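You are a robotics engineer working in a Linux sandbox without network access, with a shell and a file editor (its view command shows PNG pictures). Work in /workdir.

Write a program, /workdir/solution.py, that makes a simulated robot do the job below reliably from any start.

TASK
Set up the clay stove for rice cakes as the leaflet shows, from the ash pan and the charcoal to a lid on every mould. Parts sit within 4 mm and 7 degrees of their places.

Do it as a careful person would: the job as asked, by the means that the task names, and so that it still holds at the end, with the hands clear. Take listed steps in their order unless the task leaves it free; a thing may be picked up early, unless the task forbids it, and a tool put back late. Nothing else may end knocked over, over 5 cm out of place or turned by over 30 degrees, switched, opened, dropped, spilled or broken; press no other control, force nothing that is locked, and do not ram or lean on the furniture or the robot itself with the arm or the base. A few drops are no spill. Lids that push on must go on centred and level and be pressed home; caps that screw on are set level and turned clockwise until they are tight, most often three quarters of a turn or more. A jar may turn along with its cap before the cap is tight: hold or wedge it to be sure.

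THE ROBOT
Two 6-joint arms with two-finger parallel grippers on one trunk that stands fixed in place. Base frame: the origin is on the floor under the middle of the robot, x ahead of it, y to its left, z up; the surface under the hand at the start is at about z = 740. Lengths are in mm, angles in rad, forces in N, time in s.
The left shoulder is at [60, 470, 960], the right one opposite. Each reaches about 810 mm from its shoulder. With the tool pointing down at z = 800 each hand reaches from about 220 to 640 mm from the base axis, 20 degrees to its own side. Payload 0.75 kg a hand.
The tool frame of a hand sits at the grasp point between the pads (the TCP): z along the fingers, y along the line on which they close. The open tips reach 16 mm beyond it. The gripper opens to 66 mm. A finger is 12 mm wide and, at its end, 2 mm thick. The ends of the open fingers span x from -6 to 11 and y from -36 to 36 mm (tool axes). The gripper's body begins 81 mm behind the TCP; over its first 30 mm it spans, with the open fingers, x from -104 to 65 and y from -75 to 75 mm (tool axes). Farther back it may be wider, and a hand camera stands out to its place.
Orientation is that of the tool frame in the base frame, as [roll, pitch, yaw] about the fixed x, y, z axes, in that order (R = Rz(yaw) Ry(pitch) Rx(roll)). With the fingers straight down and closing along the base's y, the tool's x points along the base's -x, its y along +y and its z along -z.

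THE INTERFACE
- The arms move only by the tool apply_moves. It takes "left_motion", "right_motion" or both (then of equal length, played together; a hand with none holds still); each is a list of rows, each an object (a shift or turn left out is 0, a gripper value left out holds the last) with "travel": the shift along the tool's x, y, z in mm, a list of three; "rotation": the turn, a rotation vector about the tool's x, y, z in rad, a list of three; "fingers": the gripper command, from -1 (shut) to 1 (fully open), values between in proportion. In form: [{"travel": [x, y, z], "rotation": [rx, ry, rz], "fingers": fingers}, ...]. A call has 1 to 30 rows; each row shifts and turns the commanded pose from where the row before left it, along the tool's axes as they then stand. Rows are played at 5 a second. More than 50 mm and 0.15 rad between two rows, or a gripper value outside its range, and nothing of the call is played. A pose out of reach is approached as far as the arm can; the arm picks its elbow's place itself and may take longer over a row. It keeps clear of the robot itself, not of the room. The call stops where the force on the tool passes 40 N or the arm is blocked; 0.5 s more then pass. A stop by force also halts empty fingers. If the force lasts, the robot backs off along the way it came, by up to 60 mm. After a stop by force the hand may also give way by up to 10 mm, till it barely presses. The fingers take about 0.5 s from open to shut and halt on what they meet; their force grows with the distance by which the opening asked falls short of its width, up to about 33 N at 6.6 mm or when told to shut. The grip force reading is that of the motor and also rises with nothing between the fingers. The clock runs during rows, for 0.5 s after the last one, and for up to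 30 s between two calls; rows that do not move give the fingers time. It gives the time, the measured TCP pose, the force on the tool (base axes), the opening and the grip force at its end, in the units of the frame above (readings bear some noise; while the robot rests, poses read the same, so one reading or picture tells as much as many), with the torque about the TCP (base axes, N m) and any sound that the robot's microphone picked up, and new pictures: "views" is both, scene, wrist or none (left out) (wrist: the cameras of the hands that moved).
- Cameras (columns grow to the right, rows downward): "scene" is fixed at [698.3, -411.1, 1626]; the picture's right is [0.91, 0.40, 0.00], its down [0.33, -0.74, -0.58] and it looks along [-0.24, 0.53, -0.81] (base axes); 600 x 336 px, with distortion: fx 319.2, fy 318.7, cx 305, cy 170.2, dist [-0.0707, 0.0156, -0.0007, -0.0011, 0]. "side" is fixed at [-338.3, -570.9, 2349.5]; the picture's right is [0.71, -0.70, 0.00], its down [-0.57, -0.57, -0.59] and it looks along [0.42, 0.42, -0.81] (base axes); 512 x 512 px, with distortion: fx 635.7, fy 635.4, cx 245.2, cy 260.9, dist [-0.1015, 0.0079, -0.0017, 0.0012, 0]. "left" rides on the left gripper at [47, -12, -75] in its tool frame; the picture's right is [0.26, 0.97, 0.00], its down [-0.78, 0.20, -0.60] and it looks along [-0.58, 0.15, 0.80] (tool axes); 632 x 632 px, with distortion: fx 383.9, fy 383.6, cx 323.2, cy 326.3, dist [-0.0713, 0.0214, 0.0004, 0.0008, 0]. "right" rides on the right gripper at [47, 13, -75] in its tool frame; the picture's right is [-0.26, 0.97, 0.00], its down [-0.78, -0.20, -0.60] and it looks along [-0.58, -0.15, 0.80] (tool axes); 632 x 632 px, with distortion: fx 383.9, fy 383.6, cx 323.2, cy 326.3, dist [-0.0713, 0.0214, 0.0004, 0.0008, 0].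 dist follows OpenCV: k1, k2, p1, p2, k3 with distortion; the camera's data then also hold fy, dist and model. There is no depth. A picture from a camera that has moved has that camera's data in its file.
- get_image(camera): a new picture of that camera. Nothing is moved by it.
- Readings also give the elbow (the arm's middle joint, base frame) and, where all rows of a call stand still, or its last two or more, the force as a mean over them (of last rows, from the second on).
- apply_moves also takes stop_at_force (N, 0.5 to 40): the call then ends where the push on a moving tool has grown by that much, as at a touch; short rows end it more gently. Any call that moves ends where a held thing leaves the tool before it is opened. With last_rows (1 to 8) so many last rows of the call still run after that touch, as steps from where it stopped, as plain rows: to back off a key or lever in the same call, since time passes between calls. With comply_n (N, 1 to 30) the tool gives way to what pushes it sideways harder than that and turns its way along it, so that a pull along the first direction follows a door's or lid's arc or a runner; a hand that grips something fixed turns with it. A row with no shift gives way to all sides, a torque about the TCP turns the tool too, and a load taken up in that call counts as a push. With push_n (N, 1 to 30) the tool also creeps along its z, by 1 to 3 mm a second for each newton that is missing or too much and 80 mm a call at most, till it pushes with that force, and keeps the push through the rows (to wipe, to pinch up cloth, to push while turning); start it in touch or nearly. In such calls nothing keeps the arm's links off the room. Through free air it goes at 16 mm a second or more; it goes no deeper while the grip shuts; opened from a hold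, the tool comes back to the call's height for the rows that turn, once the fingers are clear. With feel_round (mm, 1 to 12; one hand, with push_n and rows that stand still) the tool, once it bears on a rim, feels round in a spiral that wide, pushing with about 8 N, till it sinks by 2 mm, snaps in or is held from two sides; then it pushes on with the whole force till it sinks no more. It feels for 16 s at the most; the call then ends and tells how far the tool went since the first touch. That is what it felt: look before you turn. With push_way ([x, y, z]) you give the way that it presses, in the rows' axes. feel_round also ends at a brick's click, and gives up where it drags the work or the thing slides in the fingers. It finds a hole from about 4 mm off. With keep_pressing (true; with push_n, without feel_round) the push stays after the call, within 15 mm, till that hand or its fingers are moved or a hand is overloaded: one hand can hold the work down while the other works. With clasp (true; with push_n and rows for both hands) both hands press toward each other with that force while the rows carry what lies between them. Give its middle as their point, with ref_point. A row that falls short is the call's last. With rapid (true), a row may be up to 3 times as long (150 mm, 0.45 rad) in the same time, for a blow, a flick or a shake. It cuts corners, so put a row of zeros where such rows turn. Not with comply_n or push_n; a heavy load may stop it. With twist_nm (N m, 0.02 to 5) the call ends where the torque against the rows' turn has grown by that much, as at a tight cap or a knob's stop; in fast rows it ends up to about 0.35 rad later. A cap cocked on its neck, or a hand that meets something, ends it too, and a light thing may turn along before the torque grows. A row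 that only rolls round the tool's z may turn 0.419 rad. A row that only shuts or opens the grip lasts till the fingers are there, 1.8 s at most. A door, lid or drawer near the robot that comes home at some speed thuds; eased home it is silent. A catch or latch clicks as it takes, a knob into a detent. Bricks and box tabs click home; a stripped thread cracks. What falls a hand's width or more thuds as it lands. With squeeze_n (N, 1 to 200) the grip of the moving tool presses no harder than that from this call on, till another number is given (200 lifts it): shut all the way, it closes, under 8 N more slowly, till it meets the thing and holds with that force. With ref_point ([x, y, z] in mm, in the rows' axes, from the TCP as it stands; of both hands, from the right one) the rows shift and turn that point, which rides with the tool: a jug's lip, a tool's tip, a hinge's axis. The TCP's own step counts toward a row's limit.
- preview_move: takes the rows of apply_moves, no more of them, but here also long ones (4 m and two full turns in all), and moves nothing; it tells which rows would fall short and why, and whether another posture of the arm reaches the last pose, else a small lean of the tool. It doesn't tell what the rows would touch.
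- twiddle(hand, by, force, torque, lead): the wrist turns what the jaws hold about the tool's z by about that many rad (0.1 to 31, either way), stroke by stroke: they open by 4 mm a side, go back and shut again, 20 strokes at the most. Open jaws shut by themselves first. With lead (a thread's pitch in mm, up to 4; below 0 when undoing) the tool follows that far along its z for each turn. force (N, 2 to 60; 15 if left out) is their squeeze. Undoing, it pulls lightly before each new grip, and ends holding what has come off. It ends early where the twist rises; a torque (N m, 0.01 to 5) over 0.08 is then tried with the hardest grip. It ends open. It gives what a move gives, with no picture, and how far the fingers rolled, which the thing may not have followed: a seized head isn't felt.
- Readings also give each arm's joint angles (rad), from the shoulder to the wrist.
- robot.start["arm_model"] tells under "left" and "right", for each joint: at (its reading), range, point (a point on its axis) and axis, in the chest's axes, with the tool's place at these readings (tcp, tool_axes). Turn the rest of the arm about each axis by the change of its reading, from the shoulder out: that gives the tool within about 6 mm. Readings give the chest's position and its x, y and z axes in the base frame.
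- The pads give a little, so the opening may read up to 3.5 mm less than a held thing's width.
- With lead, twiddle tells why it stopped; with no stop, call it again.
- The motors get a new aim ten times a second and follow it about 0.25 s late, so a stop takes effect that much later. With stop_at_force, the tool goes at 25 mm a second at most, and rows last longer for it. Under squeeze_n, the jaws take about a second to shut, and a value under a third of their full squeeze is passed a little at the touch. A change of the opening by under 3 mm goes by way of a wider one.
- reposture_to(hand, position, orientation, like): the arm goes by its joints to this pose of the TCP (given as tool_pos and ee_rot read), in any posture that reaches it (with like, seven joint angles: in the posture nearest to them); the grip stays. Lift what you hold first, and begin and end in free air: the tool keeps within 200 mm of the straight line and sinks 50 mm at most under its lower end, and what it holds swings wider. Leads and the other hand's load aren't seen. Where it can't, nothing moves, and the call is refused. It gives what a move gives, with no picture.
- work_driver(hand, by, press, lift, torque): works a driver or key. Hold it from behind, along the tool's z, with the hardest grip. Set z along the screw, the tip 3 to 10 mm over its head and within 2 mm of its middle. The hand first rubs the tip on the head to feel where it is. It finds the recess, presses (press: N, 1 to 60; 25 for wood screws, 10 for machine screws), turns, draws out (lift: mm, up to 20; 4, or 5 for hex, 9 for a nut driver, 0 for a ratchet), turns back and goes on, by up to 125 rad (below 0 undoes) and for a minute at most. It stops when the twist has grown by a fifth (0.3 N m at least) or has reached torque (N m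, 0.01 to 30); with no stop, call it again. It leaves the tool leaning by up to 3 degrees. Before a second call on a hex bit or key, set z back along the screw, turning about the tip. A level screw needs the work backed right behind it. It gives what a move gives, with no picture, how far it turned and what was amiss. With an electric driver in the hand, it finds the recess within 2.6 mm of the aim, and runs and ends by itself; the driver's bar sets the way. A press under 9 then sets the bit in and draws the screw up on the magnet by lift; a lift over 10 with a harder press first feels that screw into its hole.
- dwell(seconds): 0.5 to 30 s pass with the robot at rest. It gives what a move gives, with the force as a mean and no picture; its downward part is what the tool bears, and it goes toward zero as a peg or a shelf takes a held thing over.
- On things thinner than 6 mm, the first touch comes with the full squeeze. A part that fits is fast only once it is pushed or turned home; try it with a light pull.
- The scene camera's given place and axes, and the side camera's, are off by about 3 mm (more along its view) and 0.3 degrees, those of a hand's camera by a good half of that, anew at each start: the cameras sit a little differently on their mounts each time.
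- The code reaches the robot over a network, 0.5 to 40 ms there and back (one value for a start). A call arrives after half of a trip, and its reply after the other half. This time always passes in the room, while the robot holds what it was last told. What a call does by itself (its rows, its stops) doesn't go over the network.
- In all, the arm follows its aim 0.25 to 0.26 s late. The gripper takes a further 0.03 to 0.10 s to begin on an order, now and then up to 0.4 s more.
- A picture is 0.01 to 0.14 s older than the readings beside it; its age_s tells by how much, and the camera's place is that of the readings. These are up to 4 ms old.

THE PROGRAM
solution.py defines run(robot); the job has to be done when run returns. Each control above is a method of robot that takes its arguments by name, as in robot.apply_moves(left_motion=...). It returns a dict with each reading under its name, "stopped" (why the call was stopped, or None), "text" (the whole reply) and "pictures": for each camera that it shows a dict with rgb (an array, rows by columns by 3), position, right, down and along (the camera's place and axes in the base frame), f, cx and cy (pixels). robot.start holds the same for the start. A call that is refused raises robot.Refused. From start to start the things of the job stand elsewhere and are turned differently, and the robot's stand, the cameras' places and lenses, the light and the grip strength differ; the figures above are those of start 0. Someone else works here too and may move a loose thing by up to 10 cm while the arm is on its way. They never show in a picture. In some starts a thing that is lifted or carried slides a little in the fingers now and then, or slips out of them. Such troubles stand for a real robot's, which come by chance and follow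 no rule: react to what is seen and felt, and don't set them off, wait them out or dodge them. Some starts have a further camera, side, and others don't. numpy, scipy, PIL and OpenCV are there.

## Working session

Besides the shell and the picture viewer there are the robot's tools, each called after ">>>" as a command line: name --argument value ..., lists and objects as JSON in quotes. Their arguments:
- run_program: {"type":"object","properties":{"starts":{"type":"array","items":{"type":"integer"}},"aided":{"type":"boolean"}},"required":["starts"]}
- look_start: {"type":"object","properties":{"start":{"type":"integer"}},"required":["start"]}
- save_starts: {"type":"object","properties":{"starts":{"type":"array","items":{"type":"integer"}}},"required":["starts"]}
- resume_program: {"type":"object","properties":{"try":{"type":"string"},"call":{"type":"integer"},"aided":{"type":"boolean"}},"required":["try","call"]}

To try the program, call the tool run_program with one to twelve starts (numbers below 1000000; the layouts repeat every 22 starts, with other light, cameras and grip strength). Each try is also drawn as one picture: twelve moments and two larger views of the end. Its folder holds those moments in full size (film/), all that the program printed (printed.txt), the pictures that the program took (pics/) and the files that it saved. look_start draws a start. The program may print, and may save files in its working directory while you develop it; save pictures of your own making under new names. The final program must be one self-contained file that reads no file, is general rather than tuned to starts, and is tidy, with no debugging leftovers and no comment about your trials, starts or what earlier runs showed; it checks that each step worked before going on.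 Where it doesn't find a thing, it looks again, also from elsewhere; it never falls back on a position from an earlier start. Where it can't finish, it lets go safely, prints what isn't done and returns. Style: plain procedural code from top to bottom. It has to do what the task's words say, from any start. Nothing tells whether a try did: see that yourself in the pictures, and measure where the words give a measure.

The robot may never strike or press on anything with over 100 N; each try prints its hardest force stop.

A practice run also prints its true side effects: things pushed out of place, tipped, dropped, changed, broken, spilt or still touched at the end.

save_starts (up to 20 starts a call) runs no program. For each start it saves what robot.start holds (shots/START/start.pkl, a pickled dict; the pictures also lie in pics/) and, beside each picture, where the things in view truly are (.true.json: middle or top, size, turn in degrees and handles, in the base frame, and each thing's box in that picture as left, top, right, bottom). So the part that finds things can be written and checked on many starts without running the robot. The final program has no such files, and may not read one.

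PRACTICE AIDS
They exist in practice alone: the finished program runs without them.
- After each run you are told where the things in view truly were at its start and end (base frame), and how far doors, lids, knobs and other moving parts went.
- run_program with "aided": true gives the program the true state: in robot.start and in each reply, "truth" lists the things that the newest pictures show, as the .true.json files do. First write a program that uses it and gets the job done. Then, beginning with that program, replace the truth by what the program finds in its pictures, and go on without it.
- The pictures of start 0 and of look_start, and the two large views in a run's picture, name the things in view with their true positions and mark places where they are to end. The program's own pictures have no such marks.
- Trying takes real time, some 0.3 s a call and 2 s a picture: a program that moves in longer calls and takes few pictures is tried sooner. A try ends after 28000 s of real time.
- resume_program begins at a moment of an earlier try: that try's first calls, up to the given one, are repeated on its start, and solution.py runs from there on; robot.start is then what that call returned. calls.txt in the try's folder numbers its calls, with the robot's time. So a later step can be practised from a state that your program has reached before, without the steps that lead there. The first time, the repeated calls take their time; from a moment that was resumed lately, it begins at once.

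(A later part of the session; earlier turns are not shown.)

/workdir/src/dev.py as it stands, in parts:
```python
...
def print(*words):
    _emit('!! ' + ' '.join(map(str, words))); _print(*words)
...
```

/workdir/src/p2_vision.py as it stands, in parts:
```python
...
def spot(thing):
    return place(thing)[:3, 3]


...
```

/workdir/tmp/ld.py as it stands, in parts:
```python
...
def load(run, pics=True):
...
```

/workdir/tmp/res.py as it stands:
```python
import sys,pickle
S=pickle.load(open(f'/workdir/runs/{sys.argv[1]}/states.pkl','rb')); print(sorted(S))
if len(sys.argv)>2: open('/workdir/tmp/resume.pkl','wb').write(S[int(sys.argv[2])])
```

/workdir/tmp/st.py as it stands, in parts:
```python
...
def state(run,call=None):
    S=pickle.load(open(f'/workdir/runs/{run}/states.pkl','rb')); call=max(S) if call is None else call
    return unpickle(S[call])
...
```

```bash
cd /workdir; cat src/p2_vision.py | tail -n +301
```

```text
    return ERRORS * (arm is job.arms[1]) + np.arange(ERRORS)


def remember(job, kind, pose, spread, base=None, sightings=0):
    thing = Record(kind=kind, mass=MASS[kind], pose=pose, base=base, sightings=sightings, misses=0, seen=None,
                   seated=False, covered=False)
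    job.things.append(thing)
    job.doubt = np.pad(job.doubt, (0, 6))
    job.doubt[-6:, -6:] = np.diag(np.square(spread))
    return thing


def forget(job, thing):
    gone = slots(job, thing)
    job.doubt = np.delete(np.delete(job.doubt, gone, 0), gone, 1)
    job.things = [other for other in job.things if other is not thing]


def loosen(job, thing, shift, turn):
    own = slots(job, thing)[[0, 1, 5]]
    job.doubt[own, own] += np.square([shift, shift, turn])


def let_calibration_age(job, arm):
    """The local part of the calibration fades with the way gone since the last look."""
    gone = step_of(inv(arm.looked_from) @ tool(arm))
    keep = np.exp(-0.05 - norm(gone[:3]) / 200 - norm(gone[3:]))
    local = arm_slots(job, arm)[-6:]
    arm.errors[-6:] *= keep
    job.doubt[local] *= keep
    job.doubt[:, local] *= keep
    job.doubt[local, local] += (1 - keep ** 2) * ERROR_SPREAD[-6:] ** 2
    arm.looked_from = tool(arm)


def error_effects(arm):
    """How each calibration number moves the tool, in its own axes."""
    weight, back = torques(arm, arm.q), inv(tool(arm))
    changes = np.diag(0.01 * ERROR_SPREAD)
    return np.array([step_of(back @ true_pose(arm, arm.q, arm.errors + change, weight)) for change in changes]).T / changes.sum(0)


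def edges_at(job, kind, pose):
    """The edges that a part shows at this pose, against the table or against the stove."""
    for stove in parts(job, 'stove') if kind in EDGES_AT_STOVE else ():
        x, y, z = carried(inv(stove.pose), pose[:3, 3])
        if z > 3 and (np.hypot(x, y) < 130 or (kind == 'pan' and abs(x) < 12 and -225 < y < 0)):
            return EDGES_AT_STOVE[kind]
    return EDGES[kind]


def visible_edges(job, view, thing, pose):
    """The part's edge points that the view should show, and the share that they make up."""
    eye, edges = camera(view.arm), edges_at(job, thing.kind, pose)
    facing = ((carried(inv(pose), eye[:3, 3]) - edges[:, :3]) * edges[:, 6:9]).sum(1) > 0
    edges = edges[in_sight(view, edges, inv(eye) @ pose)]
    if len(edges):
        others = [other for other in job.things if other.sightings and (other is not thing or thing.kind == 'stove')]
        edges = edges[~hidden_by(solids_of(others), carried(pose, edges[:, :3]), eye[:3, 3])]
    return edges, len(edges) / max(facing.sum(), 1)


def sight(job, view, thing, slack=None):
    """Fits a known part in the view and lets the filter learn from it.

    Gives True if it is there, False if it is not, and None if the view cannot tell.
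    """
    arm, pose = view.arm, place(thing)
    edges, share = visible_edges(job, view, thing, pose)
    guess = inv(camera(arm)) @ pose
    if len(edges) < 16 or norm(guess[:3, 3]) > 520 + 1.5 * RADIUS[thing.kind]:
        return None
    effect = np.zeros((6, len(job.doubt)))
    effect[:, slots(job, thing)] = np.eye(6)
    if thing.base:
        effect[:, slots(job, thing.base)] = adjoint(inv(thing.pose))
    effect[:, arm_slots(job, arm)] = -adjoint(inv(pose) @ tool(arm)) @ view.effects
    doubt = effect @ job.doubt @ effect.T + np.diag([0.25, 0.25, 0.3] + [0.3 / RADIUS[thing.kind]] * 3) ** 2
    slack = slack or 1.5 + 2.5 * np.sqrt(np.linalg.eigvalsh(doubt[:3, :3]).max())
    glimpse = share < 0.25
    if glimpse and (slack > 13 or not thing.sightings):
        return None
    found = fit(view, edges, guess, doubt, slack)
    if found.support < ENOUGH_SUPPORT[thing.kind] + 0.12 * glimpse or found.surprise > 30:
        return False if share > 0.55 else None
    gain = job.doubt @ effect.T @ inv(doubt)
    change = gain @ found.step
    job.doubt -= gain @ (doubt - found.doubt - np.diag(0.03 * found.step) ** 2) @ gain.T
    job.doubt = (job.doubt + job.doubt.T) / 2
    for each in job.arms:
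        each.errors += change[arm_slots(job, each)]
    for other, step in zip(job.things, change[2 * ERRORS:].reshape(-1, 6)):
        other.pose = other.pose @ nudge(step)
    thing.sightings, thing.misses, thing.seen, thing.found = thing.sightings + 1, 0, view, found
    return True


def sight_known(job, view):
    """Sights every known part, the large and near ones first, and marks those that are gone."""
    eye = camera(view.arm)[:3, 3]
    for thing in sorted(job.things, key=lambda other: norm(spot(other) - eye) / RADIUS[other.kind]):
        if not thing.covered and sight(job, view, thing) is False and not thing.seated:
            kept = job.doubt.copy()
            loosen(job, thing, 8, 5 * DEG)
            if not sight(job, view, thing):
                job.doubt = kept
                thing.misses += 1


# ---------------------------------------------------------------- finding parts

CELL = 3.2

# How high above the table each part sits in the stove.
LEVEL = {'basket': 43.8, 'plate': 111.9, 'mould': 110.1, 'lid': 127.0}


def band(inner, outer):
    return lambda x, y: (np.hypot(x, y) >= inner) & (np.hypot(x, y) < outer)


def box(half, near, far):
    return lambda x, y: (np.abs(x) < half) & (y > near) & (y < far)


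def hole_patches(x, y):
    return np.any([np.hypot(x - hole[0], y - hole[1]) < 17 for hole in HOLES], 0)


# Seen from above at a height, over a range of turns, a part shows these colours in these patches.
LOOKS = {
    'stove': (120, [0], [('bright', 1, band(113, 125)), ('bright', -0.7, band(85, 106)), ('clay', -0.3, band(132, 144))]),
    'plate': (8, range(0, 60, 10), [('clay', 1, band(94, 106)), ('clay', -0.6, hole_patches), ('clay', -0.6, band(118, 128))]),
    'basket': (26, [0], [('black', 1, band(0, 50)), ('black', -1, band(64, 76))]),
    'pan': (17, range(0, 360, 10), [('steel', 0.6, box(30, -34, 72)), ('clay', 0.7, box(5, -73, -46)),
                                    ('clay', -0.7, lambda x, y: box(24, -88, -30)(x, y) & ~box(11, -82, -38)(x, y)),
                                    ('steel', -0.5, lambda x, y: box(58, -40, 98)(x, y) & ~box(46, -40, 86)(x, y))]),
    'mould': (19, [0], [('clay', 1, band(0, 25)), ('tan', -1, band(0, 19)), ('clay', -1, band(34, 41))]),
    'lid': (10, [0], [('tan', 1, band(0, 25)), ('clay', -1, band(34, 41))]),
}


def colours_from_above(view, height):
    """The table as seen from above at a height: its grid of places and a map for each colour."""
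    eye = camera(view.arm)
    xs, ys = np.meshgrid(np.arange(90, 900, CELL), eye[1, 3] + np.arange(-520, 520, CELL))
    points = carried(inv(eye), np.dstack([xs, ys, np.full_like(xs, height)]))
    pixels = project(view, points)
    red, green, blue = np.moveaxis(sample(view.rgb, pixels), 2, 0)
    clay = np.clip(((red - blue) / (red + 15) - 0.25) / 0.2, 0, 1)
    colours = {'clay': clay, 'bright': clay * np.clip((red - blue - 65) / 40, 0, 1),
               'tan': clay * np.clip((green - 65) / 25, 0, 1), 'black': np.clip((65 - red) / 20, 0, 1) * (1 - clay),
               'steel': np.clip((blue - red) / (red + 15) / 0.05, 0, 1),
               'free': (sample(view.free, pixels) * (points[..., 2] > 20)).astype(np.float32)}
    return np.dstack([xs, ys]), colours


def candidates(view, kind, floor=TABLE):
    """Poses at which the view has the colours of that kind of part, the likeliest first."""
    height, turns, patches = LOOKS[kind]
    grid, colours = colours_from_above(view, floor + height)
    size = int((RADIUS[kind] + 24) / CELL)
    xs, ys = np.meshgrid(*[np.arange(-size, size + 1) * CELL] * 2)
    scores = np.zeros((len(turns),) + grid.shape[:2], np.float32)
    for score, turn in zip(scores, np.array(turns) * DEG):
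        for colour, weight, inside in patches:
            mask = inside(xs * np.cos(turn) + ys * np.sin(turn), ys * np.cos(turn) - xs * np.sin(turn))
            kernel = (mask / mask.sum()).astype(np.float32)
            shown = cv2.filter2D(colours['free'], -1, kernel, borderType=cv2.BORDER_CONSTANT)
            total = cv2.filter2D(colours[colour] * colours['free'], -1, kernel, borderType=cv2.BORDER_CONSTANT)
            score += np.where(shown > 0.55, weight * total / np.maximum(shown, 0.55), -1)
    best = scores.max(0)
    peaks = np.argwhere((best == cv2.dilate(best, np.ones((size, size)))) & (best > 0.42))
    peaks = sorted(map(tuple, peaks), key=lambda peak: -best[peak])[:3 * COUNT[kind]]
    return [frame([*grid[peak], floor], rot_z(turns[scores[:, peak[0], peak[1]].argmax()] * DEG)) for peak in peaks]


def match(view, edges, pose):
    """How well these edges lie on the picture's, from 0 to 1."""
    shown = edges[in_sight(view, edges, pose)]
    if len(shown) < len(edges) / 4:
        return 0
    offsets, steepness = seek_edges(view, shown, *edge_marks(view, shown, pose)[:2], 2.5)
    return (np.tanh(steepness / 8) * np.exp(-(offsets / 2.5) ** 2)).sum() / max(len(shown), len(edges) / 2)


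def turned_to_fit(view, kind, pose):
    """The pose of the stove or the plate, turned so that its notches or lugs fit. None if they do not show."""
    guess, edges = inv(camera(view.arm)) @ pose, EDGES[kind]
    rims = edges[(edges[:, 10] < 2) & in_sight(view, edges, guess)]
    if len(rims) < 25:
        return None
    centred = fit(view, rims, guess, np.diag([15, 15, 15, 0.07, 0.07, 1e-3]) ** 2, 14).pose
    keys = NOTCHES if kind == 'stove' else edges[edges[:, 10] >= 2]
    score, turn = max((match(view, keys, centred @ frame(0, rot_z(a))), a) for a in np.arange(0, 180, 0.75) * DEG)
    return pose @ frame(0, rot_z(turn)) if score > 0.3 else None


def guesses(job, view, kind):
    """Where a lacking part may be: pose, base, spread and slack. One that was dropped may lie on the stove."""
    for pose in candidates(view, kind):
        near = [other for other in job.things
                if norm(spot(other)[:2] - pose[:2, 3]) < 0.7 * max(RADIUS[other.kind], RADIUS[kind])]
        if all(other.misses or (kind == 'stove' and other.base) for other in near):
            pose = turned_to_fit(view, kind, pose) if kind in ('stove', 'plate') else pose
            if pose is not None:
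                yield pose, None, ON_TABLE * [150, 150, 1, 1, 1, 0.2], 5 + 0.06 * RADIUS[kind]
    for stove in parts(job, 'stove') if kind == job.kind and kind in LEVEL else ():
        for point in block(*[np.arange(-96, 97, 32)] * 2, [LEVEL[kind]]):
            if stove.seen is view and norm(point[:2]) + RADIUS[kind] < 140:
                yield frame(point), stove, [20, 20, 6, 0.12, 0.12, 0.1], 18


def discover(job, view, kind):
    """Adds the parts of a kind that the view shows and the map lacks."""
    for pose, base, spread, slack in guesses(job, view, kind):
        known = [other for other in parts(job, kind) if not other.misses]
        if kind not in lacking(job):
            return
        thing = remember(job, kind, pose, spread, base)
        if not sight(job, view, thing, slack) or any(norm(spot(other) - spot(thing)) < RADIUS[kind] for other in known):
            forget(job, thing)
            continue
        old = min((other for other in parts(job, kind) if other.misses), key=lambda other: norm(spot(other) - spot(thing)), default=None)
        if old:
            if kind == 'stove' and thing.pose[:3, 0] @ old.pose[:3, 0] < 0:
                turn_half_round(job, thing)
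            for other in job.things:
                other.base = thing if other.base is old else other.base
            forget(job, old)


def turn_half_round(job, thing):
    own, half = slots(job, thing), frame(0, rot_z(np.pi))
    thing.pose = thing.pose @ half
    job.doubt[own] = adjoint(half) @ job.doubt[own]
    job.doubt[:, own] = job.doubt[:, own] @ adjoint(half).T


def lacking(job):
    """The kinds of which the map has fewer parts than the job."""
    known = [thing.kind for thing in job.things + [arm.held for arm in job.arms] if thing and not thing.misses]
    return [kind for kind in COUNT if known.count(kind) < COUNT[kind]]


def sight_held(job, view):
    """Fits the held part, which may have slid or swung in the fingers, and blanks it out of the view."""
    arm, kind = view.arm, view.arm.held.kind
    edges, fits = edges_at(job, kind, tool(arm) @ arm.grasp), []
    into_part = adjoint(inv(arm.grasp) @ frame(PAD))
    for give, swung in [(1, 0)] + [(2.5, angle * DEG) for angle in (0, 5, -5, 10, -10, 16, -16, 24, -24)]:
        guess = inv(arm.mount) @ frame(PAD, rot_y(swung)) @ frame(-PAD) @ arm.grasp
        shown = edges[in_sight(view, edges, guess)]
        if len(shown) > 12 and not any(found.support > 0.85 for _, found in fits):
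            found = fit(view, shown, guess, into_part @ np.diag(IN_HAND * give) ** 2 @ into_part.T, 3.0 * give)
            if found.support > ENOUGH_SUPPORT[kind] and found.surprise < 30:
                fits.append((found.support - 0.04 * give - 0.3 * abs(swung), found))
    arm.held.seen = view if fits else None
    if fits:
        arm.held.found = max(fits, key=lambda option: option[0])[1]
        arm.grasp = arm.mount @ arm.held.found.pose
    pose = inv(arm.mount) @ arm.grasp
    covered = np.max([shadow(view, carried(pose, hull)) for hull in HULLS[kind]], 0)
    for x, y, _ in HOLES if kind == 'plate' else ():
        covered &= 1 - np.min([shadow(view, carried(pose, drum(x, y, 24, [z]))) for z in (0, 10.5)], 0)
    blank_out(view, covered)


def look(job, arm, seek=False):
    """Works the hand camera's last picture into the map."""
    let_calibration_age(job, arm)
    view = arm.view = take_view(job, arm)
    view.effects = error_effects(arm)
    if arm.held:
        sight_held(job, view)
    sight_known(job, view)
    for kind in lacking(job) if seek else ():
        discover(job, view, kind)
    return view
```

```bash
cd /workdir; grep -n '!!' runs/015_start4/dev.txt | cut -c1-200; echo; awk '$1>=230' runs/015_start4/dev.txt | grep -v hold | cut -c1-160 | head -70; echo; echo ---5; tail -12 runs/015_start5/dev.txt | cut -c1-220; cat tmp/vc.py; cat tmp/st.py
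```

```text
188:624 !! the fingers missed the lid
191:633 !! the fingers missed the lid
194:641 !! the fingers missed the lid
197:651 !! the fingers missed the lid
200:657 !! the fingers missed the lid
203:666 !! the fingers missed the lid
206:676 !! the fingers missed the lid

231   nose [125.    4.1  -0.2]
232   nose [124.1   2.1   3.5]
233   nose [119.7   1.6   2. ]
234   in 1.5 0 [100.2  -1.8   1.4] [-6.9, 2.6, 3.4]
235   home [ 3.4 -2.9  2.4] [-23.9, 18.8, 17.8]
238   sits pan [-1.3 -4.   0.7] lean 0.5 turn -0.0 L t14 [st82 pa86] S0.87
238   sits pan [-1.3 -4.   0.7] lean 0.5 turn -0.0 L t14 [st82 pa86] S0.87
239 rehearse L t30 [st89 pa100]
240 take L t31 [st90 pa88] pan [413 238 749] S0.89 clock 728
249   home [ 2.9 -6.1  4.7] [-17.9, 13.9, 13.7]
252   sits pan [-1.3 -3.  -1.3] lean 0.7 turn 0.2 L t44 [st68 pa87] S0.88
252   sits pan [-1.3 -3.  -1.3] lean 0.7 turn 0.2 L t44 [st68 pa87] S0.88
253 rehearse L t30 [st84 pa100]
254 take L t32 [st90 pa88] pan [412 235 748] S0.89 clock 745
260   home [ 2.3 -3.9 -1.4] [-23.3, 18.4, 16.1]
263   sits pan [-1.1 -2.6 -1.9] lean 2.8 turn 0.1 L t32 [st83 pa100] S1.00
263   sits pan [-1.1 -2.6 -1.9] lean 2.8 turn 0.1 L t32 [st83 pa100] S1.00
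264 take L t0 [] basket [315 664 740] S0.83 clock 759
279   above [0.4 0.4 1.4]
280   down [ 1.   1.2 -0.2]
283   sits basket [-1.6  0.6 -0. ] lean 0.3 turn 0.0 L t0 [st96 ba95] S0.96
284 take L t0 [] plate [483 449 740] S0.92 clock 787
294   above [-0.   0.3 -1. ]
295   down [-0.8 -1.6  1.2]
298   sits plate [1.4 0.7 2. ] lean 0.2 turn 0.2 L t1 [st97 pl92] S0.93
298   sits plate [1.4 0.7 2. ] lean 0.2 turn 0.2 L t1 [st97 pl92] S0.93
299 take L t1 [st80 pl98] plate [462 176 854] S0.98 clock 808
312   above [-0.3 -0.3  0.5]
313   down [1.  0.2 0.4]
316   sits plate [-0.7  0.9  1.8] lean 0.1 turn 0.0 L t1 [st89 pl96] S0.97
317 take L t0 [st90] mould [244 133 740] S1.00 clock 831
331   above [ 0.9 -1.7  0.8]
332   down [-0.  -1.1  1.6]
335   sits mould [-0.6 -0.9 -0.4] lean 0.8 turn 0.0 L t1 [st98 pl96 mo100] S1.00
336 take L t27 [] mould [ 333 -107  740] S0.99 clock 857
352   above [0.6 0.6 1.2]
353   down [ 0.7 -0.1  3.6]
356   sits mould [ 0.9 -1.1 -0.7] lean 0.7 turn 0.0 L t28 [st91 pl98 mo93 mo100] S1.00
358 take R t0 [st95] mould [471 -93 740] S1.00 clock 892
373 take L t0 [st95] mould [252  19 740] S1.00 clock 919
384   above [0.6 0.4 0.1]
385   down [ 1.2  0.8 -0.1]
388   sits mould [ 1.2 -0.4 -0.6] lean 0.2 turn 0.0 L t1 [st68 pl100 mo95 mo94 mo100] S1.00
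390 take R t1 [] mould [ 264 -267  740] S1.00 clock 948
401 take L t0 [st100] mould [255  41 740] S1.00 clock 973
413   above [-0.   0.2  0.9]
414   down [0.1 0.  1.1]
417   sits mould [-0.6 -0.5 -0.1] lean 0.2 turn 0.0 L t2 [st75 pl100 mo95 mo95 mo89 mo100] S1.00
419 take R t0 [] mould [ 458 -195  740] S1.00 clock 1003
433 take L t0 [st93] mould [252  40 740] S1.00 clock 1030
446   above [ 0.8 -1.7  0.3]
447   down [-0.   0.2  1.2]
450   sits mould [-0.3  0.1 -0.6] lean 1.0 turn 0.0 L t2 [st82 pl100 mo83 mo94 mo100 mo98] S0.98
452 take R t8 [] mould [ 576 -197  740] S1.00 clock 1061
464 take L t8 [] mould [253  41 740] S1.00 clock 1089
476   above [ 0.5 -0.5  0.9]
477   down [-0.7 -0.8  0.8]
480   sits mould [-1.2 -0.4 -0.5] lean 0.8 turn 0.0 L t7 [st87 pl100 mo100 mo90 mo100 mo83] S0.83
482 take R t0 [] mould [ 583 -308  740] S1.00 clock 1121
496 take L t1 [st95] mould [251  20 740] S1.00 clock 1149
509   above [0.2 0.9 1.7]
510   down [0.2 1.3 3.8]
513   sits mould [0.1 0.5 0.1] lean 0.3 turn 0.0 L t3 [st100 mo94 mo100 mo87 mo75 mo100] S1.00
514 take L t0 [] lid [275 237 740] S1.00 clock 1177
533   above [ 2.6 -0.2  4.9]
534   down [-0.1 -2.1  0.1]
537   sits lid [ 1.1 -1.1  0.2] lean 0.4 turn 0.0 L t0 [st96 mo79 mo100 mo97 mo78 mo88 mo85 li97] S0.98
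538 take L t1 [] lid [321 -26 740] S1.00 clock 1208
549   above [ 0.3 -0.7  1.5]
550   down [-0.5 -0.6 -0.1]

---5
65   sits pan [-1.8 -2.4  0.8] lean 0.1 turn 0.0 L t28 [st86 pa88] S0.89
65   sits pan [-1.8 -2.4  0.8] lean 0.1 turn 0.0 L t28 [st86 pa88] S0.89
66 take L t1 [] basket [359 862 740] S0.81 clock 146
70   hold L t0 [ 1.  -0.1  0.5 -0.  -1.   0.1] S0.90 op 17.5 []
71   hold L t1 [ 0.4 -0.1 -0.6 -0.1  0.3  0.1] S1.00 op 17.5 [st71]
72   hold L t0 [ 0.4 -0.1 -0.6 -0.1  0.3  0.1] S1.00 op 17.5 [st80]
73   above [ 0.6 -0.1  1. ]
74   down [-0.3  0.3 -1.2]
77   sits basket [ 1.2 -0.7  0.1] lean 0.4 turn 0.0 L t1 [st98 ba98] S0.98
78 take L t0 [] plate [554 718 740] S0.92 clock 168
82   hold L t3 [-0.4  0.4 -0.2 -0.4 -1.  -1.4] S0.89 op 19.3 []
83 !! the left arm was stopped: stopped in row 2 (left hand): the force on the tool passed its limit at 40 N (the readings are from after the stop); the commanded pose is now the measured one
# raw pictures by call number, brightened; optional crop=x0,y0,size in the turned picture
import sys; sys.path.insert(0,'/workdir/tmp')
from ld import *
L=load(sys.argv[1]); ims=[]; crop=[a for a in sys.argv if a.startswith('crop=')]
for n in [a for a in sys.argv[2:] if a.isdigit()]:
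    p=[p for c,p in L[int(n)][2]['pictures'].items() if c in('left','right')][0]
    im=(255*(p['rgb'][::-1,::-1]/255)**.6).astype(np.uint8)
    if crop: x,y,s=map(int,crop[0][5:].split(',')); im=cv2.resize(im[y:y+s,x:x+s],(632,632),interpolation=cv2.INTER_CUBIC)
    im=im.copy(); cv2.putText(im,n,(10,30),0,1,(255,255,0),2); ims.append(im)
montage(ims,cols=3 if len(ims)>4 else min(2,len(ims)),size=480 if len(ims)>4 else 632)
# loads a saved job state into the current sources
import sys; sys.path.insert(0,'/workdir/tmp')
from rp import *
P=program(); P._emit=print
def state(run,call=None):
    S=pickle.load(open(f'/workdir/runs/{run}/states.pkl','rb')); call=max(S) if call is None else call
    return unpickle(S[call])
globals().update({k:v for k,v in P.__dict__.items() if not k.startswith('__') and k not in('run','load')})
```

```bash
cd /workdir; awk '$1<=235' runs/015_start4/dev.txt | cut -c1-170 | head -130; awk '$1>=600' runs/015_start4/dev.txt | cut -c1-170 | head -24
```

```text
43 door 3.141592653589793 0.63
43 turn wanted [135. -60.] now inf
93 drag -33.0 turned -26.2 shift [-10. -52.] from home [-41.  32.]
93 turn wanted [117. -40.] now inf
143 drag -23.0 turned -16.0 shift [ 12. -27.] from home [-15.  18.]
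143 turn wanted [131. -15.] now inf
193 drag -18.0 turned -10.2 shift [  8. -16.] from home [-2.  5.]
193 turn wanted [62.  0.] now 82.0
194 rehearse L t21 [st82]
195 take L t22 [] pan [280 446 740] S0.97 clock 668
201   hold L t22 [-1.  -0.8 -0.  -0.7  0.2  0.8] S0.96 op 13.5 []
203   hold L t21 [-0.5 -1.2 -0.4 -1.3  0.1  0.6] S0.97 op 13.5 [st87]
206   hold L t22 [ 0.5 -1.1 -0.5 -1.3 -0.4 -0.3] S0.97 op 13.5 [st100]
207   nose [122.9   4.2   0.7]
208   hold L t22 [ 0.6 -1.1 -0.5 -1.3 -0.2 -0.5] S0.94 op 13.5 [st100]
208   nose [116.3   6.6  -0.7]
209   hold L t22 [ 0.6 -1.  -0.5 -1.2 -0.1 -0.7] S0.89 op 13.5 []
209   nose [116.4   4.7  -1.2]
210   nose [124.6   3.6   0.5]
211   hold L t22 [ 0.8 -1.  -0.4 -1.2 -0.3 -0.6] S0.92 op 13.5 []
211   nose [118.    4.6  -1.8]
212   hold L t21 [ 0.7 -1.  -0.5 -1.3 -0.5 -0.6] S0.94 op 13.5 [st100]
212   nose [118.1   2.7  -0. ]
213   in 0 0 [108.8  -6.1  -0.1] [-19.3, 11.8, 6.4]
215   hold L t22 [ 0.3 -0.6  2.3  1.4 -0.3 -0.2] S0.92 op 13.5 []
216   nose [126.5   1.6  -3. ]
217   hold L t19 [ 0.4 -0.6  2.2  1.3 -0.3 -0.3] S0.94 op 13.5 [st90]
217   nose [121.9   3.4  -1.1]
218   hold L t19 [ 0.5 -0.6  2.2  1.3 -0.5 -0.3] S0.94 op 13.5 [st88]
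218   nose [118.7   2.4  -0.7]
219   in 0 0 [109.1  -4.8   0.1] [-18.2, 11.1, 5.2]
221   hold L t19 [ 0.2 -0.4  4.   3.1 -0.3 -0.1] S0.89 op 13.5 [st100]
222   nose [126.3   0.3  -0.2]
223   hold L t17 [ 0.4 -0.3  4.   3.2 -0.4 -0.2] S0.94 op 13.5 [st100]
223   nose [122.3   1.6   1. ]
224   hold L t17 [ 0.4 -0.3  3.9  3.2 -0.4 -0.3] S0.94 op 13.5 [st100]
224   nose [119.1   0.6  -1.7]
225   nose [127.5   0.6   1.1]
226   hold L t17 [ 0.4 -0.3  3.9  3.1 -0.3 -0.3] S0.94 op 13.5 [st100]
226   nose [122.5   1.5  -0.6]
227   hold L t17 [ 0.4 -0.3  3.9  3.1 -0.4 -0.3] S0.94 op 13.5 [st100]
227   nose [118.9   1.    0.6]
228   in 0 -1.5 [108.4  -8.2  -0. ] [-17.9, 12.1, 5.3]
230   hold L t17 [-0.  -0.1  6.5  5.7 -0.1 -0.4] S0.86 op 13.5 [st100]
231   nose [125.    4.1  -0.2]
232   hold L t14 [ 0.   0.   6.5  5.8 -0.2 -0.5] S0.94 op 13.5 [st100]
232   nose [124.1   2.1   3.5]
233   hold L t14 [ 0.3 -0.   6.5  5.8 -0.2 -0.3] S0.94 op 13.5 [st100]
233   nose [119.7   1.6   2. ]
234   in 1.5 0 [100.2  -1.8   1.4] [-6.9, 2.6, 3.4]
235   home [ 3.4 -2.9  2.4] [-23.9, 18.8, 17.8]
601 take R t0 [st100] lid [ 355 -200  740] S1.00 clock 1317
605   hold R t0 [-1.4 -0.1 -0.1 -0.1  0.2 -0.1] S1.00 op 16.4 []
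606   hold R t0 [-1.4 -0.1 -0.  -0.1  0.2 -0.1] S1.00 op 16.4 [st100] miss:lid
614   sits lid [-30.  112.2  -4.5] lean 1.0 turn 0.0 L t8 [st98 pa88 mo78 mo77 mo74 li93 li100 li100 li100] S1.00
615 take L t1 [st100 mo100 mo100 li100 li100 li88 li100 li100] lid [531 188 863] S1.00 clock 1349
624 !! the fingers missed the lid
626   sits lid [-30.4 112.1  -4.2] lean 0.8 turn 0.0 L t2 [st100 mo100 mo100 li100 li100 li88 li100 li100] S1.00
627 take L t8 [st97 mo82 mo81 mo100 li100 li100 li100] lid [531 188 863] S1.00 clock 1364
633 !! the fingers missed the lid
635   sits lid [-30.5 112.2  -4.3] lean 0.7 turn 0.0 L t8 [st97 mo82 mo81 mo100 li100 li100 li100] S1.00
636 take L t8 [st100 mo82 mo100 li100 li100 li100] lid [531 188 863] S1.00 clock 1375
641 !! the fingers missed the lid
643   sits lid [-30.6 112.3  -4.4] lean 0.5 turn 0.0 L t9 [st100 mo82 mo100 li100 li100 li100] S1.00
644 take L t8 [st100 mo72 mo78 mo100 li100 li100 li100] lid [531 188 863] S1.00 clock 1386
651 !! the fingers missed the lid
653   sits lid [-30.7 112.2  -4.3] lean 0.5 turn 0.0 L t8 [st100 mo72 mo78 mo100 li100 li100 li100] S1.00
654 take L t8 [st100 mo100 mo100 li100 li100 li100 li100] lid [531 188 863] S1.00 clock 1399
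657 !! the fingers missed the lid
659   sits lid [-30.8 112.4  -4.4] lean 0.4 turn 0.0 L t8 [st100 mo100 mo100 li100 li100 li100 li100] S1.00
660 take L t0 [st91 mo79 mo97 mo100 li100 li100 li100 li90 li100] lid [531 188 863] S1.00 clock 1409
666 !! the fingers missed the lid
668   sits lid [-30.8 112.2  -4.4] lean 0.3 turn 0.0 L t0 [st91 mo79 mo97 mo100 li100 li100 li100 li90 li100] S1.00
670 take L t8 [st95 mo82 mo100 li100 li100 li100 li100] lid [531 188 863] S1.00 clock 1425
676 !! the fingers missed the lid
```

```bash
cd /workdir; cat tmp/rp.py; cat tmp/ld.py | head -50; cat > tmp/t50.py <<'E'
from st import *
import sys
job=state(sys.argv[1], int(sys.argv[2]))
for t in job.things: print(t.kind, np.round(spot(t)), t.sightings, t.misses, bool(t.base))
L=load(sys.argv[1])
print([ (t['name'], t.get('middle') or t.get('top')) for t in L[0][2]['truth']])
E
python tmp/res.py 015_start4 | head -5; python tmp/t50.py 015_start4 43
```

```text
# replays a run's log through its own solution.py (or the current sources with -n), drawing overlays for the given calls
import sys; sys.path.insert(0,'/workdir/tmp')
from ld import *
import traceback, types
np.set_printoptions(precision=2,suppress=True,linewidth=190)
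class Done(BaseException): pass
def program(run=None):
    src=open(f'/workdir/runs/{run}/solution.py').read().split('# ---- development only')[0] if run else ''.join(open(f).read() for f in sorted(glob.glob('/workdir/src/p[0-9]*.py'))+['/workdir/src/devlog.py'])
    path='/workdir/tmp/prog_r.py'; open(path,'w').write(src); P=types.ModuleType('P'); exec(compile(src,path,'exec'),P.__dict__); return P
def draw(P,job,view,zoom=2,gamma=.7):
    im=np.clip(view.rgb,0,255); im=(255*(im/255)**gamma); im[view.free==0]=im[view.free==0]*.85+[0,0,25]; im=cv2.resize(im.astype(np.uint8),None,fx=zoom,fy=zoom,interpolation=cv2.INTER_CUBIC)
    def pts(px,cols):
        for p,c in zip(np.clip(px,-1000,2000),cols): cv2.circle(im,(int((p[0]*zoom+(zoom-1)/2)*16),int((p[1]*zoom+(zoom-1)/2)*16)),26,c,-1,cv2.LINE_AA,4)
    a=view.arm
    for t in job.things+([a.held] if a.held else []):
        if t.seen is view: pts(P.project(view,P.carried(t.found.pose,t.found.edges[:,:3])),[(0,255,0) if o else (255,0,255) for o in t.found.on_edge])
        elif t is a.held: e=P.EDGES[t.kind]; pts(P.project(view,P.carried(P.inv(a.mount)@a.grasp,e[:,:3])),[(255,255,0)]*len(e))
        else:
            e,_=P.visible_edges(job,view,t,P.place(t))
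            if len(e): pts(P.project(view,P.carried(P.inv(P.camera(a))@P.place(t),e[:,:3])),[(0,200,255)]*len(e))
    return im[::-1,::-1].copy()
class Replay:
    class Refused(Exception): pass
    def __init__(s,log,last): s.log=log; s.start=log[0][2]; s.i=0; s.last=last
    def __getattr__(s,name):
        def call(**kw):
            s.i+=1
            if s.i>=len(s.log) or s.i>s.last: raise Done()
            if s.log[s.i][0]!=name: print('call',s.i,'differs',name,s.log[s.i][0]); raise Done()
            return s.log[s.i][2]
        return call
def unpickle(b):
    import io
    class U(pickle.Unpickler):
        def persistent_load(s,p): return None
    return U(io.BytesIO(b)).load()
def replay(run,hook=None,last=10**6,new=False,quiet=False,P=None):
    P=P or program(None if new else run); R=Replay(load(run),10**6); R.pic=0; look=P.look
    def hooked(job,arm,*a,**k):
        v=look(job,arm,*a,**k); R.job=job
        R.pic=R.i
        if hook: hook(P,R.pic,job,v)
        if R.pic>=last: raise Done()
        return v
    P.look=hooked
    P._emit=(lambda *w:None) if quiet else (lambda *w:print(R.i,*w))
    try:
        if R.start['clock']>1:
            job=unpickle(pickle.load(open(f'/workdir/runs/{run}/states.pkl','rb'))[0]); job.robot=R; P.note(job,R.start); P.set_up(job)
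        else: P.run(R)
    except Done: pass
    except Exception: print(''.join(traceback.format_exc().splitlines(True)[-4:]))
    return P,R
if __name__=='__main__':
    want=[int(a) for a in sys.argv[2:] if a.isdigit()]; ims=[]; crop=[a for a in sys.argv if a.startswith('crop=')]
    def hook(P,i,job,v):
        if i in want:
            im=draw(P,job,v)
            if crop: x,y,z=[2*int(a) for a in crop[0][5:].split(',')]; im=cv2.resize(im[y:y+z,x:x+z],(1264,1264),interpolation=cv2.INTER_CUBIC)
            cv2.putText(im,str(i),(20,60),0,2,(255,255,0),4); ims.append(im)
            print(i,'tilt',round(np.arccos(-P.tool(v.arm)[2,2])/P.DEG,1),np.round(P.tool(v.arm)[:3,3]),[(t.kind,round(float(t.found.support),2)) for t in job.things+([v.arm.held] if v.arm.held else []) if t.seen is v])
    replay(sys.argv[1],hook,max(want,default=10**6),'-n' in sys.argv,'-v' not in sys.argv)
    if ims: montage(ims,cols=1 if len(ims)==1 else 2 if len(ims)<=4 else 3,size=1100 if len(ims)==1 else 750 if len(ims)<=4 else 520)
import pickle, glob, os, numpy as np, cv2
from PIL import Image
def load(run, pics=True):
    log = pickle.load(open(f'/workdir/runs/{run}/log.pkl', 'rb'))
    if pics:
        H = {}
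        for f in glob.glob(f'/workdir/runs/{run}/pics/*.png'):
            if f.endswith(('left.png', 'right.png', 'scene.png', 'side.png')):
                a = np.array(Image.open(f).convert('RGB')); H[int(a[::7, ::7].astype(np.int64).sum())] = (a, f)
        for _, _, r in log:
            for c, p in r['pictures'].items():
                if p['hash'] in H: p['rgb'], p['file'] = H[p['hash']]
    return log
def montage(ims, cols=3, size=520, out='/workdir/tmp/m.png'):
    ims = [cv2.resize(i, (size, int(size * i.shape[0] / i.shape[1])), interpolation=cv2.INTER_AREA if i.shape[1] > size else cv2.INTER_CUBIC) for i in ims]
    h = max(i.shape[0] for i in ims); ims = [np.pad(i, ((0, h - i.shape[0]), (0, 0), (0, 0))) for i in ims]
    while len(ims) % cols: ims.append(np.zeros_like(ims[0]))
    Image.fromarray(np.vstack([np.hstack(ims[i:i + cols]) for i in range(0, len(ims), cols)]).astype(np.uint8)).save(out)
def scatter(x, y, c=None, xr=None, yr=None, size=(280, 300), xt=None, title=''):
    w, h = size; im = np.full((h, w, 3), 255, np.uint8); x = np.asarray(x, float); y = np.asarray(y, float)
    xr = xr or (x.min(), x.max()); yr = yr or (y.min(), y.max()); fx = lambda v: int(30 + (v - xr[0]) / (xr[1] - xr[0] + 1e-9) * (w - 40)); fy = lambda v: int(h - 18 - (v - yr[0]) / (yr[1] - yr[0] + 1e-9) * (h - 30))
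    for v, l in (xt or [(v, '%.3g' % v) for v in np.linspace(*xr, 5)]): cv2.line(im, (fx(v), 0), (fx(v), h - 16), (220,) * 3); cv2.putText(im, str(l), (fx(v) - 10, h - 4), 0, .35, (0, 0, 0))
    for v in np.linspace(*yr, 5): cv2.line(im, (28, fy(v)), (w, fy(v)), (220,) * 3); cv2.putText(im, '%.2g' % v, (0, fy(v) + 3), 0, .35, (0, 0, 0))
    c = np.zeros(len(x)) if c is None else np.asarray(c, float); col = cv2.applyColorMap((255 * (c - c.min()) / (np.ptp(c) + 1e-9)).astype(np.uint8)[None], cv2.COLORMAP_JET)[0][:, ::-1]
    for a, b, k in zip(x, y, col): cv2.circle(im, (fx(a), fy(b)), 2, tuple(int(v) for v in k), -1)
    cv2.putText(im, title, (35, 10), 0, .4, (0, 0, 0)); return im
[43, 238, 252, 263, 283, 298, 316, 335, 356, 371, 388, 399, 417, 431, 450, 461, 480, 494, 513, 537, 553, 570, 582, 599, 610, 626, 635, 643, 653, 659, 668]
basket [318. 663. 740.] 7 0 False
pan [283. 446. 740.] 6 0 False
stove [464. 174. 740.] 18 0 False
plate [486. 448. 740.] 18 0 False
lid [277. 238. 740.] 9 0 False
mould [ 334. -107.  740.] 10 0 False
mould [246. 133. 740.] 10 0 False
lid [323. -25. 740.] 10 0 False
mould [ 460. -195.  740.] 13 0 False
mould [ 577. -196.  740.] 12 0 False
mould [472. -93. 740.] 13 0 False
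lid [ 624. -114.  740.] 9 0 False
lid [ 357. -198.  740.] 12 0 False
lid [434. -16. 740.] 12 0 False
lid [538. -13. 740.] 12 0 False
mould [ 584. -308.  740.] 9 0 False
mould [ 265. -266.  740.] 7 0 False
[('clay stove', None), ('ash pan', None), ('charcoal basket', None), ('mould plate', None), ('clay mould', None), ('mould lid', None), ('clay mould', None), ('mould lid', None), ('clay mould', None), ('mould lid', None), ('clay mould', None), ('mould lid', None), ('clay mould', None), ('mould lid', None), ('clay mould', None), ('mould lid', None)]
```

View /workdir/runs/015_start4/film.png

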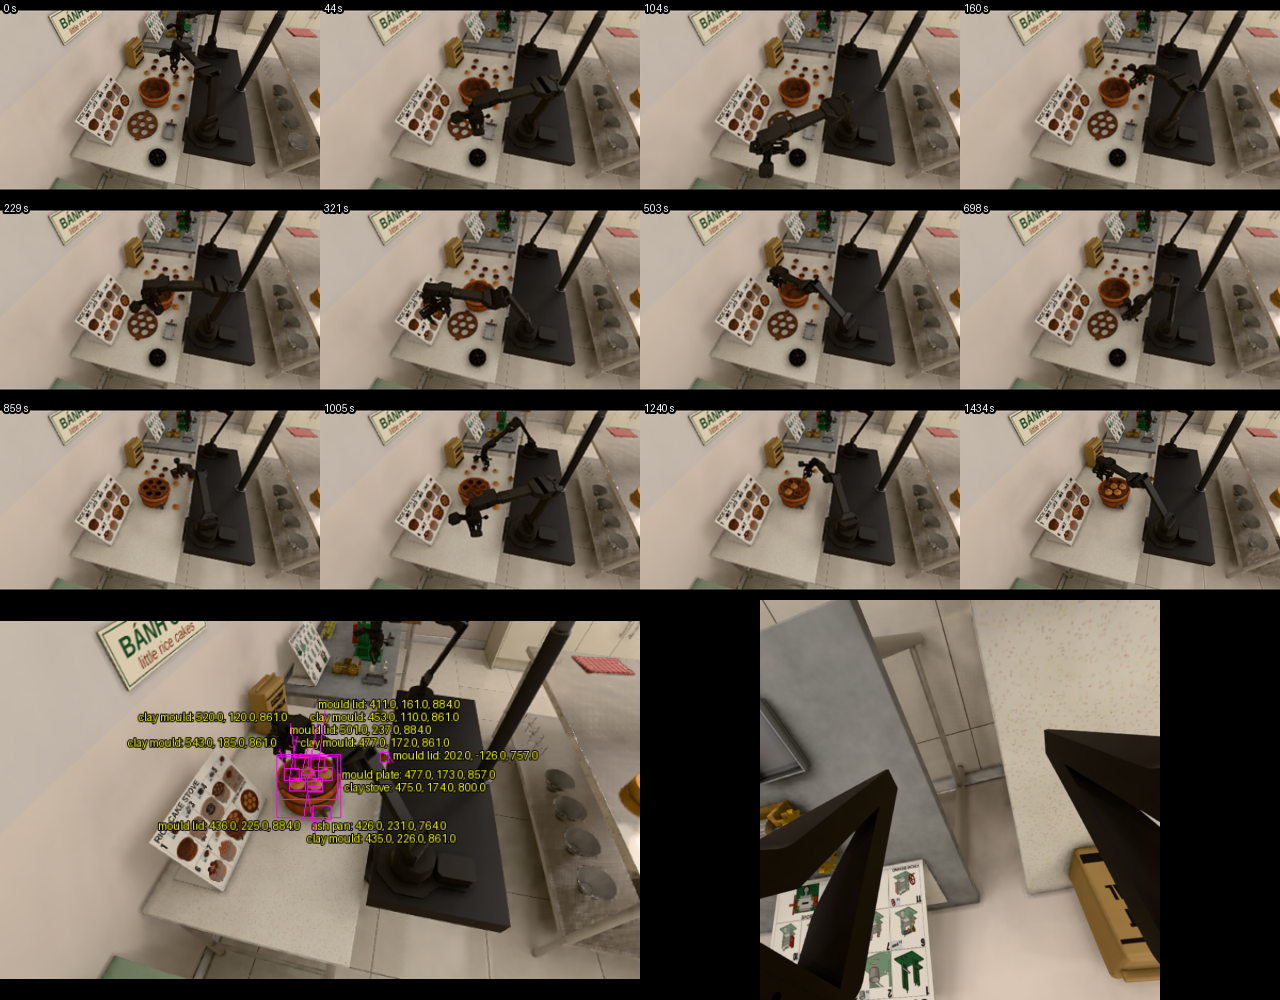

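```bash
cd /workdir; cat > tmp/t51.py <<'E'
import json,glob,numpy as np
for s in range(22):
    T={}
    for f in glob.glob(f'shots/{s}/pics/*.true.json'):
        d=json.load(open(f)); d=d if isinstance(d,list) else d.get('things',d)
        for t in d:
            p=t.get('middle') or t.get('pos') or t.get('top') or t.get('position')
            if p is None: print(t); raise SystemExit
            T[(t['name'],tuple(np.round(p[:2])))]=p
    sm=sorted([(p[0],p[1],n[0][-3:]) for n,p in T.items() if n[0] in('clay mould','mould lid')])
    print(s,len(T),[(round(a),round(b),c) for a,b,c in sm[:2]],[(round(a),round(b),c) for a,b,c in sm[-2:]], 'ymin',round(min(a[1] for a in sm)))
E
python tmp/t51.py; python - <<'E'
import sys; sys.path.insert(0,'/workdir/tmp')
from ld import *
L=load('015_start4',False)
print(L[0][2]['truth'][0])
for i in (0,5,10,43,300,600):
    if 'truth' in L[i][2]: print(i,[(t['name'][-3:],t['pos'][:2]) if 'pos' in t else 0 for t in L[i][2]['truth'] if 'lid' in t['name']])
E
```

```text
{'name': 'clay stove', 'centre': [486.0, 277.0, 800.0], 'size': [253.0, 253.0, 121.0], 'yaw': -85.0, 'tilt': 0, 'foot_top_z': [740.0, 861.0], 'box': [198, 205, 283, 290]}
{'name': 'clay stove', 'centre': [473.0, 170.0, 800.0], 'size': [253.0, 253.0, 121.0], 'yaw': -87.0, 'tilt': 0, 'foot_top_z': [740.0, 861.0]}
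0 [0, 0, 0, 0, 0, 0]
5 [0, 0, 0, 0, 0, 0]
10 [0, 0, 0, 0, 0, 0]
43 [0, 0, 0, 0, 0, 0]
300 [0, 0, 0, 0, 0, 0]
600 [0, 0, 0, 0, 0, 0]
```

```bash
cd /workdir; sed -i "s/t.get('middle') or/t.get('centre') or t.get('middle') or/" tmp/t51.py; python tmp/t51.py; python - <<'E'
import sys; sys.path.insert(0,'/workdir/tmp')
from ld import *
L=load('015_start4',False)
last=None
for i in range(0,600):
    if L[i][2].get('truth'):
        c=[tuple(t['centre'][:2]) for t in L[i][2]['truth'] if 'lid' in t['name'] and t['centre'][0]<280 and t['centre'][1]<100]
        if c!=last and c: print(i,c); last=c
E
```

```text
0 16 [(258, -22, 'lid'), (260, 166, 'lid')] [(529, -198, 'lid'), (635, -81, 'uld')] ymin -198
1 16 [(242, -152, 'uld'), (260, -241, 'lid')] [(627, -269, 'uld'), (716, -219, 'uld')] ymin -509
2 16 [(239, 20, 'lid'), (247, 102, 'uld')] [(643, 17, 'lid'), (661, -113, 'uld')] ymin -262
3 16 [(266, 45, 'lid'), (276, 396, 'uld')] [(597, -141, 'lid'), (653, 91, 'lid')] ymin -141
4 16 [(202, -126, 'lid'), (254, 129, 'uld')] [(592, -313, 'uld'), (632, -119, 'lid')] ymin -313
5 16 [(290, 272, 'uld'), (316, 115, 'lid')] [(650, 104, 'uld'), (715, 259, 'lid')] ymin -142
6 16 [(256, 15, 'uld'), (265, -115, 'uld')] [(577, -194, 'lid'), (611, -22, 'uld')] ymin -255
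7 16 [(244, -94, 'uld'), (272, 111, 'uld')] [(513, -28, 'uld'), (667, 55, 'lid')] ymin -189
8 16 [(255, 325, 'uld'), (259, -74, 'uld')] [(658, 243, 'lid'), (666, 83, 'lid')] ymin -232
9 16 [(235, 273, 'uld'), (257, 459, 'lid')] [(586, 124, 'lid'), (668, -50, 'lid')] ymin -248
10 16 [(256, -26, 'lid'), (266, 103, 'uld')] [(598, 29, 'uld'), (709, 188, 'uld')] ymin -204
11 16 [(271, -213, 'lid'), (271, 253, 'lid')] [(637, -188, 'lid'), (654, -58, 'lid')] ymin -348
12 16 [(256, -211, 'uld'), (257, 173, 'uld')] [(602, -83, 'uld'), (702, 239, 'uld')] ymin -245
13 16 [(252, -85, 'uld'), (257, 13, 'lid')] [(554, -178, 'lid'), (640, 33, 'lid')] ymin -191
14 16 [(253, 353, 'uld'), (266, -24, 'uld')] [(663, 126, 'uld'), (676, 238, 'uld')] ymin -177
15 16 [(235, -91, 'uld'), (244, 300, 'uld')] [(633, -175, 'uld'), (667, 79, 'uld')] ymin -297
16 16 [(248, 224, 'uld'), (270, 93, 'lid')] [(626, -118, 'lid'), (645, 150, 'uld')] ymin -233
17 16 [(249, 138, 'lid'), (264, -22, 'lid')] [(612, -116, 'uld'), (729, 241, 'lid')] ymin -159
18 16 [(301, -47, 'lid'), (302, -180, 'lid')] [(612, -289, 'uld'), (677, -139, 'lid')] ymin -351
19 16 [(260, -139, 'uld'), (279, 84, 'uld')] [(602, -94, 'uld'), (616, -290, 'lid')] ymin -290
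20 16 [(262, -233, 'lid'), (263, 263, 'uld')] [(632, -183, 'uld'), (674, 77, 'lid')] ymin -288
21 16 [(247, 291, 'lid'), (261, 160, 'uld')] [(660, 252, 'lid'), (674, 149, 'uld')] ymin -183
0 [(202.0, -126.0)]
```

```bash
cd /workdir; python - <<'E'
import sys; sys.path.insert(0,'/workdir/tmp')
from ld import *
L=load('015_start4',False)
print([(i,list(L[i][2]['pictures'])) for i in range(1,20) if L[i][2]['pictures']])
E
python tmp/rp.py 015_start4 4 5 6 7 8 9 10 11 12 | cut -c1-250
```

```text
[(4, ['left']), (5, ['left']), (6, ['left']), (8, ['right']), (9, ['right']), (10, ['right']), (11, ['right']), (12, ['right']), (14, ['left']), (15, ['left']), (16, ['left']), (17, ['left']), (18, ['left']), (19, ['left'])]
4 tilt 12.8 [ 345.  554. 1047.] [('basket', 0.74), ('pan', 0.99)]
5 tilt 7.6 [ 461.  361. 1052.] [('stove', 0.85), ('plate', 0.98), ('lid', 1.0)]
6 tilt 14.9 [ 358.  136. 1053.] [('pan', 0.88), ('stove', 0.97), ('plate', 0.94), ('lid', 1.0), ('mould', 1.0), ('mould', 1.0), ('lid', 1.0)]
8 tilt 11.2 [ 374.  -99. 1052.] [('stove', 0.79), ('plate', 0.81), ('lid', 0.92), ('mould', 1.0), ('mould', 1.0), ('lid', 1.0), ('mould', 1.0), ('mould', 1.0), ('mould', 1.0), ('lid', 1.0), ('lid', 1.0), ('lid', 1.0), ('lid', 1.0)]
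9 tilt 11.5 [ 403. -247. 1058.] [('mould', 1.0), ('lid', 1.0), ('mould', 1.0), ('mould', 1.0), ('lid', 1.0), ('lid', 1.0), ('lid', 1.0), ('mould', 1.0), ('mould', 1.0)]
10 tilt 0.3 [ 496. -192. 1049.] [('mould', 1.0), ('mould', 1.0), ('mould', 1.0), ('lid', 1.0), ('lid', 1.0), ('mould', 1.0)]
11 tilt 11.5 [ 273.  -30. 1047.] [('stove', 0.99), ('mould', 1.0), ('mould', 1.0), ('lid', 1.0), ('mould', 1.0), ('lid', 0.87), ('lid', 1.0), ('lid', 1.0), ('lid', 1.0), ('mould', 1.0)]
12 tilt 8.1 [ 470. -377. 1055.] [('mould', 1.0), ('mould', 1.0)]
```

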